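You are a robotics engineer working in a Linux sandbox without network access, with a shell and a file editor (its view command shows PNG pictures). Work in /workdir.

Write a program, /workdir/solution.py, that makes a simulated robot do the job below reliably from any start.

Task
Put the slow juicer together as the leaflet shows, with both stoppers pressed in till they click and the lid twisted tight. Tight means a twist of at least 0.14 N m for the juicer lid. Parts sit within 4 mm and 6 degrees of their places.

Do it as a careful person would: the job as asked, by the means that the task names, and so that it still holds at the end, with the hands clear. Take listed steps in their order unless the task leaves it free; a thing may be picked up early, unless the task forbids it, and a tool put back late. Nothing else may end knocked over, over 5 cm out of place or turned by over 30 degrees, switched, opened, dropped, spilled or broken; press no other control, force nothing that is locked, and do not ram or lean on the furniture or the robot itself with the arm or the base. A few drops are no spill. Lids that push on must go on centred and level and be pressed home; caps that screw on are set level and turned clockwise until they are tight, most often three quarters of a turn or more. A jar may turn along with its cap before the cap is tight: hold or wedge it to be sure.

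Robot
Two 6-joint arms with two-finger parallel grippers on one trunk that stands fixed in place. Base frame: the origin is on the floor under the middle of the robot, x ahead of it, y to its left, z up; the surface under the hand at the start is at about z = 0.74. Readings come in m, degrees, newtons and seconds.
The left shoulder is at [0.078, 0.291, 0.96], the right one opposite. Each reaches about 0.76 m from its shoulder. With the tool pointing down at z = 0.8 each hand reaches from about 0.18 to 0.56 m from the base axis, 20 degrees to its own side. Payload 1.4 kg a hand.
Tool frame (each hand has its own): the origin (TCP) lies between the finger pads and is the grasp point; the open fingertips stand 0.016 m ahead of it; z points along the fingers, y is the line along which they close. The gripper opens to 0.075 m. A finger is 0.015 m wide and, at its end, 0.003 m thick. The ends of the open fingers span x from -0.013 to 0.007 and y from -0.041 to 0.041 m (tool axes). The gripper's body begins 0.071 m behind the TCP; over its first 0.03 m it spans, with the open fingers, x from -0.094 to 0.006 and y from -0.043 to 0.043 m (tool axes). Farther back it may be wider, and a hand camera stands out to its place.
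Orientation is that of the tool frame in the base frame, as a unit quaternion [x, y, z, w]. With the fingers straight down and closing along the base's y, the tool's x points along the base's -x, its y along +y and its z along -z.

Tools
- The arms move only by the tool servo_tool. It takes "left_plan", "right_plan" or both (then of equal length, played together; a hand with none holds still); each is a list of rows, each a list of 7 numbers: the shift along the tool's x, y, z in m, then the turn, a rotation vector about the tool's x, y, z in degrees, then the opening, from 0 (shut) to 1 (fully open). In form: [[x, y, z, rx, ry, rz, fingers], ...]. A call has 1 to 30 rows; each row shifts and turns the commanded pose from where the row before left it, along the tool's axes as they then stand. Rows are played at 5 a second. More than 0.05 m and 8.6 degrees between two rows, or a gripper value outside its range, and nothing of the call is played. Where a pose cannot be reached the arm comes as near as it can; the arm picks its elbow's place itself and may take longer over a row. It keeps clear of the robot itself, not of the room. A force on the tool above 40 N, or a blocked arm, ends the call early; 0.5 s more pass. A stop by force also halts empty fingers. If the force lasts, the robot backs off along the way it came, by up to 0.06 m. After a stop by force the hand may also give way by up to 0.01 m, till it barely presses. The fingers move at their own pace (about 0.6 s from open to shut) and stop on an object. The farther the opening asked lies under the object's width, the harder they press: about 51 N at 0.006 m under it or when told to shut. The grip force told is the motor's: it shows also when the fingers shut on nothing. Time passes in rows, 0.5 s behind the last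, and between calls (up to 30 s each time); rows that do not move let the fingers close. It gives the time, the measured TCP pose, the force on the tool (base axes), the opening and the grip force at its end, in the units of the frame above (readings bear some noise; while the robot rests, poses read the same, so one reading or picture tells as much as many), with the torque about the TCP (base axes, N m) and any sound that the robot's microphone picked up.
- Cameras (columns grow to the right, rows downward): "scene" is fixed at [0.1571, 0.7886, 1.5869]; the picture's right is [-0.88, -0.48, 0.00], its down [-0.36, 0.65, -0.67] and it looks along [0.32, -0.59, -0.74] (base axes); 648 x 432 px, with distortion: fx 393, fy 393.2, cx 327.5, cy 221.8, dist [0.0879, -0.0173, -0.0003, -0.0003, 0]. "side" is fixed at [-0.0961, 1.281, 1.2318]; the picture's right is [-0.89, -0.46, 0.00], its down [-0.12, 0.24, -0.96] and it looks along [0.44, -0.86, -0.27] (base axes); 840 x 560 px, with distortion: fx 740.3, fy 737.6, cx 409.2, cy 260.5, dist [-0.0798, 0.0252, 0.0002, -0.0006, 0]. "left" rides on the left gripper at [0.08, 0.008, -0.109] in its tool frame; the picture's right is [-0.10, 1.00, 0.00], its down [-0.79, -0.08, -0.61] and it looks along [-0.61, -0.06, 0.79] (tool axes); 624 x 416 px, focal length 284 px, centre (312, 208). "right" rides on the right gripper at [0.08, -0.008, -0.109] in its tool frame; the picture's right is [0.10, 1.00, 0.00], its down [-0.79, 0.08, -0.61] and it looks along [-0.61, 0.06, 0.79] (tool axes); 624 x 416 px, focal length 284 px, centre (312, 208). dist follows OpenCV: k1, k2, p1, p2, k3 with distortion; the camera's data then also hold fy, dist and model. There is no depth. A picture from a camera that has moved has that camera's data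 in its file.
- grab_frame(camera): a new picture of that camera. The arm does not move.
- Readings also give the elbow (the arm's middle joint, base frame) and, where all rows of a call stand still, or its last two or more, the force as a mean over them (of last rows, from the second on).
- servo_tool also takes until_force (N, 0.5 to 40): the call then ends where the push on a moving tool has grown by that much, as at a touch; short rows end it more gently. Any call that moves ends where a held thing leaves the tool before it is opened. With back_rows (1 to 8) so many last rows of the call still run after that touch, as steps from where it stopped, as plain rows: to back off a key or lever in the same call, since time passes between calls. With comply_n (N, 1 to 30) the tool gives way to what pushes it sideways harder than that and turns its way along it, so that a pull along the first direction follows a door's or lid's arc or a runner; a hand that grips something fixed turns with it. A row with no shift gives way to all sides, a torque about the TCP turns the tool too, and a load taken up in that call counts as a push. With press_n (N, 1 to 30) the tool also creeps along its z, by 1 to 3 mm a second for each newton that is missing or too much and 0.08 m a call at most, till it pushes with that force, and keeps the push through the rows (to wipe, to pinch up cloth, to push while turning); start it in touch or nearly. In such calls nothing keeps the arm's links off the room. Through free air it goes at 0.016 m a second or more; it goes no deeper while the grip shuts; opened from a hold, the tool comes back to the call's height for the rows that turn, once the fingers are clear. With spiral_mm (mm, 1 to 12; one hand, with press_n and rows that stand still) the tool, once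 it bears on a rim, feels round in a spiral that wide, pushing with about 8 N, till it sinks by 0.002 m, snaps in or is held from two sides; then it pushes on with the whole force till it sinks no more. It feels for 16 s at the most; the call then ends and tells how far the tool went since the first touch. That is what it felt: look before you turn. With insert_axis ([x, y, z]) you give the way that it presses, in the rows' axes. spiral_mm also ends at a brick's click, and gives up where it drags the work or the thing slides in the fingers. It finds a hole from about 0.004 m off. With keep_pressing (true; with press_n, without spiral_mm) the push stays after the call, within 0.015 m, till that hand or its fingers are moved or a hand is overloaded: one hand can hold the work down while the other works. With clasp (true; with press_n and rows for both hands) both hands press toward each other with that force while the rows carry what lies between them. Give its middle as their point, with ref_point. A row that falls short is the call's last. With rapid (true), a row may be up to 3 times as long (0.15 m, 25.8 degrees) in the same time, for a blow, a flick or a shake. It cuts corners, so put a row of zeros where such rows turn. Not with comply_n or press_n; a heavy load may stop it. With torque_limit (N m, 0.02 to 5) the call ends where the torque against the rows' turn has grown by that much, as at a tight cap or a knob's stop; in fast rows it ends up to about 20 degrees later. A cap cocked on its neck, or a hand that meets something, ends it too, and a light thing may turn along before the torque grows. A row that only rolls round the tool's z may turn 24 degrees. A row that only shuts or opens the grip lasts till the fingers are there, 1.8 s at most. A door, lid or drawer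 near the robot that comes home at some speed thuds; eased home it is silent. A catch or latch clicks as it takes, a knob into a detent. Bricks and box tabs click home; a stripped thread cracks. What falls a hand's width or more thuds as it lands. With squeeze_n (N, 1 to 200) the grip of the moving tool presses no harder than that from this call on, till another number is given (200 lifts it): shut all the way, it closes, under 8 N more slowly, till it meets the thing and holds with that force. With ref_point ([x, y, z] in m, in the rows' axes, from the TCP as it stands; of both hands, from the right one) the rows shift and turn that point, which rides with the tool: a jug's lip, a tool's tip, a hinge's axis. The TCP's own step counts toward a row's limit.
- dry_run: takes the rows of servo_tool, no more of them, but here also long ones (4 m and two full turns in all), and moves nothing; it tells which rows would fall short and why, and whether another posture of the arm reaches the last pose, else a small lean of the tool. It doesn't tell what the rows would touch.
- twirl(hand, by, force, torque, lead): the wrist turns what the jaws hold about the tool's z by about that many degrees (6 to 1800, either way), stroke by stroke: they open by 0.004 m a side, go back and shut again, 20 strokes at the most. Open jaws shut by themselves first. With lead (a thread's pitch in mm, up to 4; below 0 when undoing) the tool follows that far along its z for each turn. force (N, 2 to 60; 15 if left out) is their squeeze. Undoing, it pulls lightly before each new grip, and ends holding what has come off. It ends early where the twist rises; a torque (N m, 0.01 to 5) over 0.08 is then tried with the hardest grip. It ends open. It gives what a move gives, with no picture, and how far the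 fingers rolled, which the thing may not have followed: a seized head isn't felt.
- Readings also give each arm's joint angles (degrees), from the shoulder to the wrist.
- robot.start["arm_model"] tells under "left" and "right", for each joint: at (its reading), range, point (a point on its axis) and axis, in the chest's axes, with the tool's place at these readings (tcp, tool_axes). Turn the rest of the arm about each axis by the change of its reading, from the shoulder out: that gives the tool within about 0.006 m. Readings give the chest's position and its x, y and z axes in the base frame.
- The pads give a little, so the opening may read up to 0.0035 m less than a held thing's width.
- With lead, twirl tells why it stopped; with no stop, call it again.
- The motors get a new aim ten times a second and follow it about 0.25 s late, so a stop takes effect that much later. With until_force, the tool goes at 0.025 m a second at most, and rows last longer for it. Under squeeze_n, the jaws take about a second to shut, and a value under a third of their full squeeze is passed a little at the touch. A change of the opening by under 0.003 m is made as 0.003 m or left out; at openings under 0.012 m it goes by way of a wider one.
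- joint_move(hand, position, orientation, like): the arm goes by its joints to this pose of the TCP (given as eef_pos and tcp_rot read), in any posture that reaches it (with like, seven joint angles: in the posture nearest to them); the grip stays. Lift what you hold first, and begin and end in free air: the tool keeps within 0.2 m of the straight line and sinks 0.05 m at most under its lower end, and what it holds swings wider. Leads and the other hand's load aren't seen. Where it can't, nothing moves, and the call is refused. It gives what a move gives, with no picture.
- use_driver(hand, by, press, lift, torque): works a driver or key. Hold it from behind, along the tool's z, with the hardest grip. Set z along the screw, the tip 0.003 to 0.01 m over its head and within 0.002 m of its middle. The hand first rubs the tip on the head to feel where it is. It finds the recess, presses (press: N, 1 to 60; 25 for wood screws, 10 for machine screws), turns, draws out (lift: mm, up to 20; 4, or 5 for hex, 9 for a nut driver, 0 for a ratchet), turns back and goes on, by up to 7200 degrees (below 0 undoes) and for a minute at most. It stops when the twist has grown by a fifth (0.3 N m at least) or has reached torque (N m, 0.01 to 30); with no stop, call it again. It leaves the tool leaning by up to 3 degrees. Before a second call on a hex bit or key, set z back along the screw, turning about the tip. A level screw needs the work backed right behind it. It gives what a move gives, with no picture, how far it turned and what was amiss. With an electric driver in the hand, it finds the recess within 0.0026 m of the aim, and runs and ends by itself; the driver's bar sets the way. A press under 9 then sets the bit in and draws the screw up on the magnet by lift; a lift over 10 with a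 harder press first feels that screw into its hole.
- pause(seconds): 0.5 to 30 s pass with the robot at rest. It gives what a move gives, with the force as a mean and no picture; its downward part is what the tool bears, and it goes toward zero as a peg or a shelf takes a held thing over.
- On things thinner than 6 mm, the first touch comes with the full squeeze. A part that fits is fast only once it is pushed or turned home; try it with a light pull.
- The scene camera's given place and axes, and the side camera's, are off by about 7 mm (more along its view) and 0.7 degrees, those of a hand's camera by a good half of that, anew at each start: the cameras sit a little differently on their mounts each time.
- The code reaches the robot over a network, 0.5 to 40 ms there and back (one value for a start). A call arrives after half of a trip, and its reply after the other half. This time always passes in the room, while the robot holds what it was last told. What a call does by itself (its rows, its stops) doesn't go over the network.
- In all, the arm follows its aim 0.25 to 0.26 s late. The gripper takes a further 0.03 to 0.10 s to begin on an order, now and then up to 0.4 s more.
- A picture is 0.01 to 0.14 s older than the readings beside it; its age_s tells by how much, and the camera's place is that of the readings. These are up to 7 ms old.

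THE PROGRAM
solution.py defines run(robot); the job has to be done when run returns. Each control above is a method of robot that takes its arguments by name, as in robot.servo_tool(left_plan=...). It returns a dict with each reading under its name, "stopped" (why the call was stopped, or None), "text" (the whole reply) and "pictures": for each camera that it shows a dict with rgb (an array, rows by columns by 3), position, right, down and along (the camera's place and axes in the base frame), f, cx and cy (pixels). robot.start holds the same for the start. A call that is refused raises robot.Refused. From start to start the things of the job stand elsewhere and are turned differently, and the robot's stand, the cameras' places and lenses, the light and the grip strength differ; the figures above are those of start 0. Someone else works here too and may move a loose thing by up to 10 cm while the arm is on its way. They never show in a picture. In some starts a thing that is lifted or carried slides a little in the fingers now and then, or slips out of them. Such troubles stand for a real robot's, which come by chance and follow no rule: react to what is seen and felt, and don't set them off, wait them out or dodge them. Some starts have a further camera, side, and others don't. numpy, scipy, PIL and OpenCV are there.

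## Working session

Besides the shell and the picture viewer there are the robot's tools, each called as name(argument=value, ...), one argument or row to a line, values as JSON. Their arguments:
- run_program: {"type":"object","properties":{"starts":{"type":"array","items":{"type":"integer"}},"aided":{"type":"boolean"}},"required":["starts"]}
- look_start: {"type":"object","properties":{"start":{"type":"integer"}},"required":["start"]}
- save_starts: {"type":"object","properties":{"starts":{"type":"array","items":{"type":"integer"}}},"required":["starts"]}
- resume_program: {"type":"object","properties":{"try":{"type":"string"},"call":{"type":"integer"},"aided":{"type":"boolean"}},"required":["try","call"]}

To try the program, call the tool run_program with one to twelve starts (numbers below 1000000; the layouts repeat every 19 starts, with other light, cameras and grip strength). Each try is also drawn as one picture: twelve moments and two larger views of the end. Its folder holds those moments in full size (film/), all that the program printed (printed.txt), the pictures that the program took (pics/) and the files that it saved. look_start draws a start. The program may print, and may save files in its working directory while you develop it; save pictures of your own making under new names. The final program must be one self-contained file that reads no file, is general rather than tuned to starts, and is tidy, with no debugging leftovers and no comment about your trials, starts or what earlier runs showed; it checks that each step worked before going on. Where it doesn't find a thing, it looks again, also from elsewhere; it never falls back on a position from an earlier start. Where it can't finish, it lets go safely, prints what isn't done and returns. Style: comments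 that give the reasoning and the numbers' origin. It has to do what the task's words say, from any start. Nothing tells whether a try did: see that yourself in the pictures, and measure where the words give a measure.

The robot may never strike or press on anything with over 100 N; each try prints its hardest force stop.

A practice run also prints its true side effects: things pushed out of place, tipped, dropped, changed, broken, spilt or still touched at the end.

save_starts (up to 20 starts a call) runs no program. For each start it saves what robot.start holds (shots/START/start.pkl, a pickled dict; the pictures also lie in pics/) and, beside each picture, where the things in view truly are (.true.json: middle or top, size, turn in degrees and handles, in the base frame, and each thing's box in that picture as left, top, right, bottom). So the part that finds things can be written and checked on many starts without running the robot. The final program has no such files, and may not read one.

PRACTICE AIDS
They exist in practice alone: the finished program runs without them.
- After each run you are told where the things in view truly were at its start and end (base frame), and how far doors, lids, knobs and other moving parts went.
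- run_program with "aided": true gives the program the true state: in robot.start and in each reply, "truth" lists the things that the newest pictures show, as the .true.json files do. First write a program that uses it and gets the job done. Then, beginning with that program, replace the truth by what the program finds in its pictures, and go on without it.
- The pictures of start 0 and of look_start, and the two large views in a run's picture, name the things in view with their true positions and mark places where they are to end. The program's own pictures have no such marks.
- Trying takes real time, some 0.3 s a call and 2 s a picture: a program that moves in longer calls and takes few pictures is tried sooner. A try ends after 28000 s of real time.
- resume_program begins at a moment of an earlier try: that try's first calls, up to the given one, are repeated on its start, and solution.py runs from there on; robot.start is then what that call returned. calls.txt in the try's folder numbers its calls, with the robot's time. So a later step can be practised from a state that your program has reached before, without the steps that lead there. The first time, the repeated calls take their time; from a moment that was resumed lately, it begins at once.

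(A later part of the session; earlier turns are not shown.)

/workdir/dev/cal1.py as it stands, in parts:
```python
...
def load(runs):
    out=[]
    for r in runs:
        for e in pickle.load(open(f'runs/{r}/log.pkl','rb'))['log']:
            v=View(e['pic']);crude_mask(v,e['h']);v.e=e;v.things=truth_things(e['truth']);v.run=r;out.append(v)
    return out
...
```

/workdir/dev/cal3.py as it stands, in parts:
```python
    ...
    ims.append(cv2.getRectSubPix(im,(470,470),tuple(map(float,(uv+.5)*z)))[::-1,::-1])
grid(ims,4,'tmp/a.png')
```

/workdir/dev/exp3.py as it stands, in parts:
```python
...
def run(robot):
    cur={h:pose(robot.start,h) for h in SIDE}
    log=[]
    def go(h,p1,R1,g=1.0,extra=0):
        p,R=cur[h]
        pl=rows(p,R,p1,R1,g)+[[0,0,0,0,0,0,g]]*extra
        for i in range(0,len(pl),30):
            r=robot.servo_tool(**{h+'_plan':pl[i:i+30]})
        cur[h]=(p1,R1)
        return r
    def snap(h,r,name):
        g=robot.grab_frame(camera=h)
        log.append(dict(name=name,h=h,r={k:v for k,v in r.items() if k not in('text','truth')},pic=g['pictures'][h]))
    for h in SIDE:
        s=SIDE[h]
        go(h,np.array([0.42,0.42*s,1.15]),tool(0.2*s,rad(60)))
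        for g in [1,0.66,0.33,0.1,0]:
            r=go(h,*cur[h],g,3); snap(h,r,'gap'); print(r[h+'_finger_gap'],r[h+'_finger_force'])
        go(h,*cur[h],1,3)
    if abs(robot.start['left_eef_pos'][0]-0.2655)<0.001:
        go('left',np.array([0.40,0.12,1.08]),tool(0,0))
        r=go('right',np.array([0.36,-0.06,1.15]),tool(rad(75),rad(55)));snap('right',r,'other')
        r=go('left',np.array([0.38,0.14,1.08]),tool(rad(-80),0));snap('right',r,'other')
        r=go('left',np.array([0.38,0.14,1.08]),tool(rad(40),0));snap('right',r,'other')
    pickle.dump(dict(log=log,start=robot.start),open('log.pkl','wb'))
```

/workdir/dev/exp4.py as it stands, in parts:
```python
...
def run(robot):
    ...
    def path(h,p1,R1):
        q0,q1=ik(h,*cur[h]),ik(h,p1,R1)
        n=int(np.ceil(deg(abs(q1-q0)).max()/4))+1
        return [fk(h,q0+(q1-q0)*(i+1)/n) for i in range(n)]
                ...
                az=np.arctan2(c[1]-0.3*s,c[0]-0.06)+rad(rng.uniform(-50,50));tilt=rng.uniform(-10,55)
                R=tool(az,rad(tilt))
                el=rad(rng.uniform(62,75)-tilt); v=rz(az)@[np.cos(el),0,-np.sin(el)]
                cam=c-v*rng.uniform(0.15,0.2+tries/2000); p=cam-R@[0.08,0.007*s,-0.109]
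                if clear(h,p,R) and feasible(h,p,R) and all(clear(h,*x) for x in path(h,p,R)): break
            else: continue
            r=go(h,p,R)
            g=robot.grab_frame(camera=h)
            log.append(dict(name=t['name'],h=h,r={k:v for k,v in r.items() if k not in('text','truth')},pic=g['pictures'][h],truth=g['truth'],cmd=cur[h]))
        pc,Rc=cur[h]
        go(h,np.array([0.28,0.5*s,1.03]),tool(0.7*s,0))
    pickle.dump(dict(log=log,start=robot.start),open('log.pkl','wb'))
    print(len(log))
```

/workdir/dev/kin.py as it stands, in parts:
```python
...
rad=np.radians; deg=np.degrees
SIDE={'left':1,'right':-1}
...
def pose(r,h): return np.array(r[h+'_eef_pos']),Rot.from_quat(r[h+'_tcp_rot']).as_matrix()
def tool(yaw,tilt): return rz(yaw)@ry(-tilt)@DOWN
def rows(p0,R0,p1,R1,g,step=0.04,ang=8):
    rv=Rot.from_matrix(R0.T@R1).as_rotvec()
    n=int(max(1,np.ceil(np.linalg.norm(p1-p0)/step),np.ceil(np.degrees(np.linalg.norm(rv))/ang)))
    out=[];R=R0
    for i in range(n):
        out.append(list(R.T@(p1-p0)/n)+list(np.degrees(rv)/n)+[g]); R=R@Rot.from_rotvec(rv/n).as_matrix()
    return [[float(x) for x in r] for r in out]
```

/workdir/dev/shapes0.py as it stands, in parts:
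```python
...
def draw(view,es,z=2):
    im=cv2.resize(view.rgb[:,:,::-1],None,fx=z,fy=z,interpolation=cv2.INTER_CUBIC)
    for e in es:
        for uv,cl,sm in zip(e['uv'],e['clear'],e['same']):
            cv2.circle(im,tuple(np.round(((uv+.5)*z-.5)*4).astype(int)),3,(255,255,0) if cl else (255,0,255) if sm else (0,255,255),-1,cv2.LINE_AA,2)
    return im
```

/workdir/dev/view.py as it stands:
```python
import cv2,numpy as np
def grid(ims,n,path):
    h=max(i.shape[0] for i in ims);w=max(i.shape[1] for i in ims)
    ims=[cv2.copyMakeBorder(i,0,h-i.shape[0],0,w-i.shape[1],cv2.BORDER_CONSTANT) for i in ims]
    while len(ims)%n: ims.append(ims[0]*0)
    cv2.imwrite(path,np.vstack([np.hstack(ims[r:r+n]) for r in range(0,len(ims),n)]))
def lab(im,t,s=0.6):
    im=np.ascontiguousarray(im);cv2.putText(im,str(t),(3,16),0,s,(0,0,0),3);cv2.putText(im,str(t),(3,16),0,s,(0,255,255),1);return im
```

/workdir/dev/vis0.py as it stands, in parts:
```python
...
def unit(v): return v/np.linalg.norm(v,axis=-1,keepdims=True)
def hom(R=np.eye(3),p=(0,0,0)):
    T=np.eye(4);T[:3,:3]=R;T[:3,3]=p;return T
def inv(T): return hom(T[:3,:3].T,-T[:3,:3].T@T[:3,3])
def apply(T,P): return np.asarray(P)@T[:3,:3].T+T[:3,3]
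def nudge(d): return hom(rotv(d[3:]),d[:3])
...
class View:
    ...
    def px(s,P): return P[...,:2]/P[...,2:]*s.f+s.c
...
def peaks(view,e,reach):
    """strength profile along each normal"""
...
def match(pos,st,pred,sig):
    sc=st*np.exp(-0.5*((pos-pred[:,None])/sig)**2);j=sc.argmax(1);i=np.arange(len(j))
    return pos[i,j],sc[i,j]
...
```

```bash
cd /workdir && cat > dev/cal6.py <<'E'
import sys;sys.path.insert(0,'dev')
from vis0 import *
from view import *
import pickle
from scipy.optimize import least_squares
np.set_printoptions(precision=1,suppress=True,linewidth=200)
def mount(h):
    s=SIDE[h];x=unit(np.array([-0.097*s,0.995,0]));z=unit(np.array([-0.608,-0.0592*s,0.7915]));x=unit(x-z*(x@z))
    return hom(np.c_[x,np.cross(z,x),z],[0.08,0.0075*s,-0.109])
V=[]
for i in range(19):
    s=pickle.load(open(f'shots/{i}/start.pkl','rb'))
    for h in SIDE: v=View(s['pictures'][h]);v.h=h;v.gap=s[h+'_finger_gap'];v.key=(i,h);V.append(v)
for i in (3,4,9,11):
    for e in pickle.load(open(f'runs/005_start{i}/log.pkl','rb'))['log']:
        if e['name']=='gap': v=View(e['pic']);v.h=e['h'];v.gap=e['r'][v.h+'_finger_gap'];v.key=(i,v.h);V.append(v)
v=[v for v in V if v.key==(3,'left')][0];M=mount('left')@nudge(np.array([-.0015,.002,0,0,0,0]))
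def bp(u,ax,val):
    d=M[:3,:3]@np.r_[(np.array(u)-v.c)/v.f,1];return M[:3,3]+d*(val-M[ax,3])/d[ax]
inner=[bp(u,1,-0.0375)*[1,-1,1]-[0,.0375,0] for u in [(243,177),(248,193),(249,260),(249,340)]]
outer=[bp(u,0,x)*[1,-1,1]-[0,.0375,0] for u,x in [((239,177),.002),((226,197),.003),((215,212),.004),((170,255),.005),((130,295),.006),((120,314),.006)]]
X=np.array(inner+outer);print(X*1000)
SEG=[(1,0),(2,1),(3,2),(0,4),(4,5),(5,6),(6,7),(7,8),(8,9)]
def samples(X,gap):
    P=[];T=[];W=[];S=[]
    for g in(1,-1):
        for a,b in SEG:
            if (gap<0.02 and b<4) or (g==1 and (a==3 or b==9)): continue
            n=2 if (a,b)==(0,4) else 5 if a in(0,1,4,5,8) else 10
            for t in (np.arange(n)+.5)/n:
                w=np.zeros(len(X));w[a]=1-t;w[b]=t;W.append(w);S.append(g);T.append((X[b]-X[a])*[1,g,1]*g)
    W=np.array(W);S=np.array(S);m=np.c_[S*0+1,S,S*0+1]
    return (W@X+[0,gap/2,0])*m,np.array(T),W,m
keys=sorted({v.key for v in V});dm={k:np.zeros(6) for k in keys};X0=X.copy()
def geom(v):
    P,T,W,m=samples(X,v.gap);Ti=inv(mount(v.h)@nudge(dm[v.key]));Q=apply(Ti,P);uv=v.px(Q);t=unit(v.px(apply(Ti,P+1e-3*T))-uv)
    n=np.c_[-t[:,1],t[:,0]]
    e=dict(uv=uv,n=n,w=np.tile([-.3,0,0],(len(uv),1)),clear=np.zeros(len(uv),bool),same=np.zeros(len(uv),bool))
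    return e,Q,W,m,Ti
def jq(v,e,Q):
    n=e['n'];return np.c_[n*v.f/Q[:,2:],-(n*Q[:,:2]).sum(1)*v.f/Q[:,2]**2]
for v in V[:38]:
    best=None
    for dx in np.arange(-10,11,2)/1e3:
        for dz in np.arange(-10,11,4)/1e3:
            for dy in np.arange(-10,11,2)/1e3:
                if dx==-.01 and dy==-.01 and dz==-.01:
                    e,Q,W,m,Ti=geom(v);b=cv2.GaussianBlur(v.yuv[...,0],(0,0),2);gx,gy=cv2.Sobel(b,-1,1,0),cv2.Sobel(b,-1,0,1)
                u=np.clip(np.round(v.px(Q-[dx,dy,dz])).astype(int),0,[623,415])
                s=np.clip(-(gx[u[:,1],u[:,0]]*e['n'][:,0]+gy[u[:,1],u[:,0]]*e['n'][:,1]),0,0.3).sum()
                if best is None or s>best[0]: best=(s,dx,dy,dz)
    dm[v.key][:3]=best[1:]
for sig in(4,3,3,2,2,1.5,1.5,1,1,1):
    n=X.size+6*len(keys);H=np.zeros((n,n));b=np.zeros(n);tot=cnt=0
    for v in V:
        e,Q,W,m,Ti=geom(v);pos,st=peaks(v,e,int(2*sig)+1);r,w=match(pos,st,0*Q[:,0],sig);g=jq(v,e,Q)
        J=np.zeros((len(Q),n));J[:,:X.size]=(W[:,:,None]*((g@Ti[:3,:3])*m)[:,None,:]).reshape(len(Q),-1)
        o=X.size+6*keys.index(v.key);J[:,o:o+6]=-np.c_[g,np.cross(Q,g)];H+=J.T@(J*w[:,None]);b+=J.T@(w*r);tot+=(w*r*r).sum();cnt+=w.sum()
    pr=np.r_[np.full(X.size,0.002),np.tile([.003]*3+[rad(.3)]*3,len(keys))]**-2.;cur=np.r_[(X-X0).ravel(),np.concatenate([dm[k] for k in keys])]
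    d=np.linalg.solve(H+np.diag(pr),b-pr*cur);X=X+d[:X.size].reshape(-1,3)
    for i,k in enumerate(keys): dm[k]=dm[k]+d[X.size+6*i:][:6]
    print(round(np.sqrt(tot/cnt),2),int(cnt),end=' | ')
print();print((X*1000).round(1).tolist())
A=np.array([dm[k] for k in keys])*np.r_[[1000]*3,[57.3]*3];print('mean',A[::2].mean(0),A[1::2].mean(0),'std',A.std(0),'max',abs(A).max(0))
for k in keys:
    if k[0] in(2,4,5,8): print(k,dm[k][:3]*1000,deg(dm[k][3:]))
from shapes0 import draw
grid([draw(v,[geom(v)[0]],1.5)[200:,80:860] for v in (V[0],V[5],V[40],V[47])],2,'tmp/a.png')
E
python3 -W ignore dev/cal6.py
```

```text
[[  4.    0.   17.6]
 [ -6.8   0.   18.3]
 [-30.1   0.   -9.5]
 [-53.2   0.  -40.2]
 [  2.    3.4  21.3]
 [  3.    5.5   1.7]
 [  4.    7.2 -11. ]
 [  5.   17.  -36.8]
 [  6.   22.7 -54.7]
 [  6.   22.3 -61.5]]
1.78 5457 | 0.85 5858 | 0.81 5919 | 0.68 5741 | 0.67 5811 | 0.59 5737 | 0.56 5812 | 0.44 5451 | 0.39 5492 | 0.37 5500 | 
[[5.0, 0.2, 16.7], [-6.1, 0.1, 16.1], [-24.4, 0.5, -4.3], [-55.8, 3.0, -37.5], [6.0, 2.4, 15.9], [5.8, 5.2, 1.5], [6.0, 7.4, -11.3], [5.5, 22.1, -45.4], [7.7, 22.7, -54.0], [7.7, 22.7, -61.5]]
mean [ 0.7  0.9  0.3  0.1 -0.2 -0.1] [-1.4 -0.1  1.7 -0.1  0.1  0.1] std [2.2 2.4 4.8 0.2 0.2 0.2] max [ 5.4  5.1 12.8  0.3  0.5  0.5]
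(2, 'left') [ 1.7  1.8 -1.3] [ 0.1 -0.2 -0.5]
(2, 'right') [-0.2  0.3  7.5] [-0.1  0.1  0.1]
(4, 'left') [-1.8  2.7  3.3] [ 0.3 -0.  -0.4]
(4, 'right') [-0.6 -0.2 12.8] [ 0.1 -0.2 -0.3]
(5, 'left') [1.9 0.2 3.7] [-0.1 -0.1 -0.1]
(5, 'right') [-4.5  0.1 -0.4] [-0.   0.1  0.1]
(8, 'left') [ 2.6 -1.  -1.3] [ 0.2 -0.  -0.2]
(8, 'right') [-3.9 -4.  -6.3] [-0.1  0.2  0.3]
```

View /workdir/tmp/a.png

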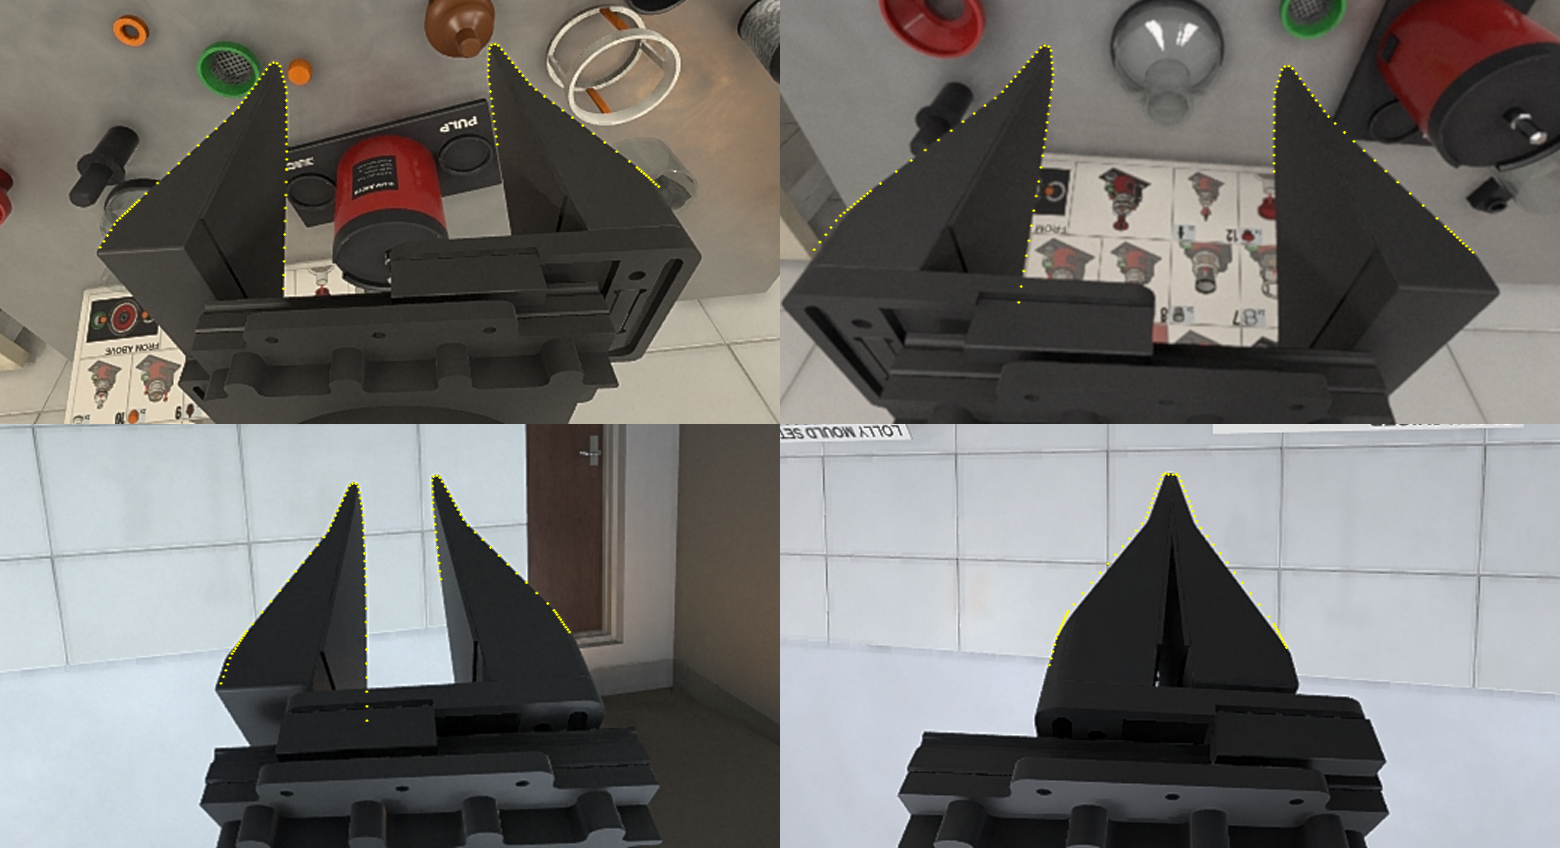

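```bash
cd /workdir && cat > dev/exp5.py <<'E'
def run(robot):
    np.set_printoptions(precision=1,suppress=True,linewidth=200)
    h='left'
    p,R=pose(robot.start,h)
    def go(p1,R1,tag='',g=1.0,extra=0,step=0.04,**k):
        nonlocal p,R
        pl=rows(p,R,p1,R1,g,step)+[[0,0,0,0,0,0,g]]*extra
        r=robot.servo_tool(left_plan=pl,**k); p,R=p1,R1
        pm,Rm=pose(r,h)
        b=[t for t in robot.grab_frame(camera='scene')['truth'] if t['name']=='juicer base'][0]
        print(tag,'dp',(pm-p)*1000,'F',np.array(r[h+'_wrist_force']),r[h+'_finger_gap'],r['stopped'],b['centre'],b['yaw'],b['tilt'],[(k,v) for k,v in r.items() if 'sound' in k or 'hear' in k])
        return r
    b=np.array([t for t in robot.start['truth'] if t['name']=='juicer base'][0]['centre'])
    R1=tool(np.arctan2(b[1]-0.3,b[0]-0.06),rad(25))
    go(np.array([b[0],b[1],0.95]),R1,'above')
    go(np.array([b[0],b[1],0.889]),R1,'at')
    go(p,R,'grip',0,4)
    for i in range(4): go(p+[0,0,0.005],R,'up',0,2)
    for i in range(4): go(p-[0,0,0.005],R,'down',0,2)
    for i in range(4): go(p-[0.005,0,0],R,'pull',0,2)
    go(p,R,'open',1,4)
    go(p+[0,0,0.06],R,'up')
E
cat dev/kin.py dev/exp5.py > solution.py
```

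```text
(no output)
```

run_program(
  starts=[5],
  aided=true,
)

```text
start 5: the program ran to its end; ended at 22 s after 34 calls; force stops 0; side effects: none; picture: runs/007_start5/film.png
truly, at the start (base frame, m): juicer base middle [0.49, 0.11, 0.818], turned 1.0 degrees; juice cup middle [0.311, -0.396, 0.783], turned 150.0 degrees; pulp cup middle [0.204, 0.214, 0.783], turned -94.0 degrees; cup sieve middle [0.27, 0.073, 0.752], turned -157.0 degrees; juicer bowl middle [0.554, 0.325, 0.769], turned 171.0 degrees; shaft seal middle [0.2, -0.026, 0.744], turned 122.0 degrees; wiper cage middle [0.304, 0.252, 0.773], turned -89.0 degrees; juicing screen middle [0.242, 0.396, 0.779], turned -152.0 degrees; auger middle [0.274, -0.27, 0.784], turned 81.0 degrees; hopper middle [0.512, -0.36, 0.762], turned -1.0 degrees; pusher middle [0.53, -0.256, 0.788], turned 153.0 degrees; spout stopper middle [0.314, 0.161, 0.75], turned -65.0 degrees; spout stopper middle [0.401, 0.002, 0.75], turned 139.0 degrees; juicer lid middle [0.453, -0.114, 0.792], turned -4.0 degrees
truly, at the end (base frame, m): juicer base middle [0.565, 0.132, 0.818], turned -2.0 degrees; juice cup middle [0.311, -0.396, 0.783], turned 150.0 degrees; pulp cup middle [0.204, 0.214, 0.783], turned -94.0 degrees; cup sieve middle [0.27, 0.073, 0.752], turned -157.0 degrees; juicer bowl middle [0.554, 0.325, 0.769], turned 171.0 degrees; shaft seal middle [0.2, -0.026, 0.744], turned 122.0 degrees; wiper cage middle [0.304, 0.252, 0.773], turned -89.0 degrees; juicing screen middle [0.242, 0.396, 0.779], turned -152.0 degrees; auger middle [0.274, -0.27, 0.784], turned 81.0 degrees; hopper middle [0.512, -0.36, 0.762], turned -1.0 degrees; pusher middle [0.53, -0.256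, 0.788], turned 153.0 degrees; spout stopper middle [0.314, 0.161, 0.75], turned -65.0 degrees; spout stopper middle [0.401, 0.002, 0.75], turned 139.0 degrees; juicer lid middle [0.453, -0.114, 0.792], turned -4.0 degrees; juicer leaflet middle [0.747, -0.189, 0.873], turned -90.0 degrees
above dp [-1.5  0.5  0.6] F [-3.8  1.5 -1. ] 0.0752 None [0.534, 0.122, 0.819] 0.0 0 []
at dp [-0.7 -0.7 -0.2] F [ 0.2 -0.6  0.5] 0.0752 None [0.565, 0.132, 0.818] -2.0 0 []
grip dp [-1.7 -0.1 -1.3] F [0.9 0.3 1.1] 0.0 None [0.565, 0.132, 0.818] -2.0 0 []
up dp [-0.6 -0.4 -2. ] F [-0.7  0.3 -0.3] 0.0 None [0.565, 0.132, 0.818] -2.0 0 []
up dp [-0.3 -0.9 -2. ] F [ 0.2  0.  -0.3] 0.0 None [0.565, 0.132, 0.818] -2.0 0 []
up dp [ 0.  -0.8 -1.3] F [-1.3 -0.3 -0.7] 0.0 None [0.565, 0.132, 0.818] -2.0 0 []
up dp [-1.2 -0.3 -2.9] F [ 0.  -0.3 -2.3] 0.0 None [0.565, 0.132, 0.818] -2.0 0 []
down dp [-0.5 -0.8  0.2] F [-0.5  1.  -0.1] 0.0 None [0.565, 0.132, 0.818] -2.0 0 []
down dp [0.2 0.5 1.3] F [0.2 0.  1.4] 0.0 None [0.565, 0.132, 0.818] -2.0 0 []
down dp [ 0.2 -0.6  1.4] F [-0.8 -0.1  0.7] 0.0 None [0.565, 0.132, 0.818] -2.0 0 []
down dp [ 0.4 -0.3  1.4] F [ 0.3 -0.4  0.7] 0.0 None [0.565, 0.132, 0.818] -2.0 0 []
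pull dp [ 0.1  0.3 -0.5] F [ 2.7 -1.3  0.5] 0.0 None [0.565, 0.132, 0.818] -2.0 0 []
pull dp [ 0.1  0.3 -0.3] F [ 1.9 -0.5  0.7] 0.0 None [0.565, 0.132, 0.818] -2.0 0 []
pull dp [ 0.2  0.3 -0.8] F [ 2.3 -1.3 -0.2] 0.0 None [0.565, 0.132, 0.818] -2.0 0 []
pull dp [ 0.3 -0.2  0. ] F [ 2.1 -1.6  0.3] 0.0 None [0.565, 0.132, 0.818] -2.0 0 []
open dp [ 1.4 -0.4  0.7] F [ 0.2  0.5 -0.4] 0.0748 None [0.565, 0.132, 0.818] -2.0 0 []
up dp [-1.6  1.4  0.3] F [ 0.4 -0.2 -0.8] 0.0748 None [0.565, 0.132, 0.818] -2.0 0 []
```

```bash
cd /workdir; ls; ls dev runs tmp | head -120; cat runs/007_start5/printed.txt; cat runs/007_start5/calls.txt | cut -c1-200
```

```text
dev
pics
runs
shots
solution.py
start0
tmp
truthlib.py
dev:
cal1.py
cal2.py
cal3.py
cal4.py
cal5.py
cal6.py
exp1.py
exp2.py
exp3.py
exp4.py
exp5.py
kin.py
shapes0.py
t1.py
view.py
vis0.py

runs:
002_start2
003_start2
004_start0
004_start3
005_start11
005_start3
005_start4
005_start9
006_start2
006_start4
006_start5
006_start8
007_start5

tmp:
Ts.pkl
a.png
a0.png
a3.png
b.png
ba.pkl
kin.pkl
m0.png
m1.png
m2.png
m3.png
above dp [-1.5  0.5  0.6] F [-3.8  1.5 -1. ] 0.0752 None [0.534, 0.122, 0.819] 0.0 0 []
at dp [-0.7 -0.7 -0.2] F [ 0.2 -0.6  0.5] 0.0752 None [0.565, 0.132, 0.818] -2.0 0 []
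grip dp [-1.7 -0.1 -1.3] F [0.9 0.3 1.1] 0.0 None [0.565, 0.132, 0.818] -2.0 0 []
up dp [-0.6 -0.4 -2. ] F [-0.7  0.3 -0.3] 0.0 None [0.565, 0.132, 0.818] -2.0 0 []
up dp [-0.3 -0.9 -2. ] F [ 0.2  0.  -0.3] 0.0 None [0.565, 0.132, 0.818] -2.0 0 []
up dp [ 0.  -0.8 -1.3] F [-1.3 -0.3 -0.7] 0.0 None [0.565, 0.132, 0.818] -2.0 0 []
up dp [-1.2 -0.3 -2.9] F [ 0.  -0.3 -2.3] 0.0 None [0.565, 0.132, 0.818] -2.0 0 []
down dp [-0.5 -0.8  0.2] F [-0.5  1.  -0.1] 0.0 None [0.565, 0.132, 0.818] -2.0 0 []
down dp [0.2 0.5 1.3] F [0.2 0.  1.4] 0.0 None [0.565, 0.132, 0.818] -2.0 0 []
down dp [ 0.2 -0.6  1.4] F [-0.8 -0.1  0.7] 0.0 None [0.565, 0.132, 0.818] -2.0 0 []
down dp [ 0.4 -0.3  1.4] F [ 0.3 -0.4  0.7] 0.0 None [0.565, 0.132, 0.818] -2.0 0 []
pull dp [ 0.1  0.3 -0.5] F [ 2.7 -1.3  0.5] 0.0 None [0.565, 0.132, 0.818] -2.0 0 []
pull dp [ 0.1  0.3 -0.3] F [ 1.9 -0.5  0.7] 0.0 None [0.565, 0.132, 0.818] -2.0 0 []
pull dp [ 0.2  0.3 -0.8] F [ 2.3 -1.3 -0.2] 0.0 None [0.565, 0.132, 0.818] -2.0 0 []
pull dp [ 0.3 -0.2  0. ] F [ 2.1 -1.6  0.3] 0.0 None [0.565, 0.132, 0.818] -2.0 0 []
open dp [ 1.4 -0.4  0.7] F [ 0.2  0.5 -0.4] 0.0748 None [0.565, 0.132, 0.818] -2.0 0 []
up dp [-1.6  1.4  0.3] F [ 0.4 -0.2 -0.8] 0.0748 None [0.565, 0.132, 0.818] -2.0 0 []
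1 1.8 s servo_tool
2 1.8 s grab_frame
3 2.7 s servo_tool
4 2.7 s grab_frame
5 4.7 s servo_tool
6 4.7 s grab_frame
7 5.8 s servo_tool
8 5.8 s grab_frame
9 7.0 s servo_tool
10 7.0 s grab_frame
11 8.1 s servo_tool
12 8.1 s grab_frame
13 9.3 s servo_tool
14 9.3 s grab_frame
15 10.4 s servo_tool
16 10.4 s grab_frame
17 11.6 s servo_tool
18 11.6 s grab_frame
19 12.7 s servo_tool
20 12.7 s grab_frame
21 13.8 s servo_tool
22 13.8 s grab_frame
23 15.0 s servo_tool
24 15.0 s grab_frame
25 16.1 s servo_tool
26 16.1 s grab_frame
27 17.3 s servo_tool
28 17.3 s grab_frame
29 18.4 s servo_tool
30 18.4 s grab_frame
31 20.6 s servo_tool
32 20.6 s grab_frame
33 21.5 s servo_tool
34 21.5 s grab_frame
```

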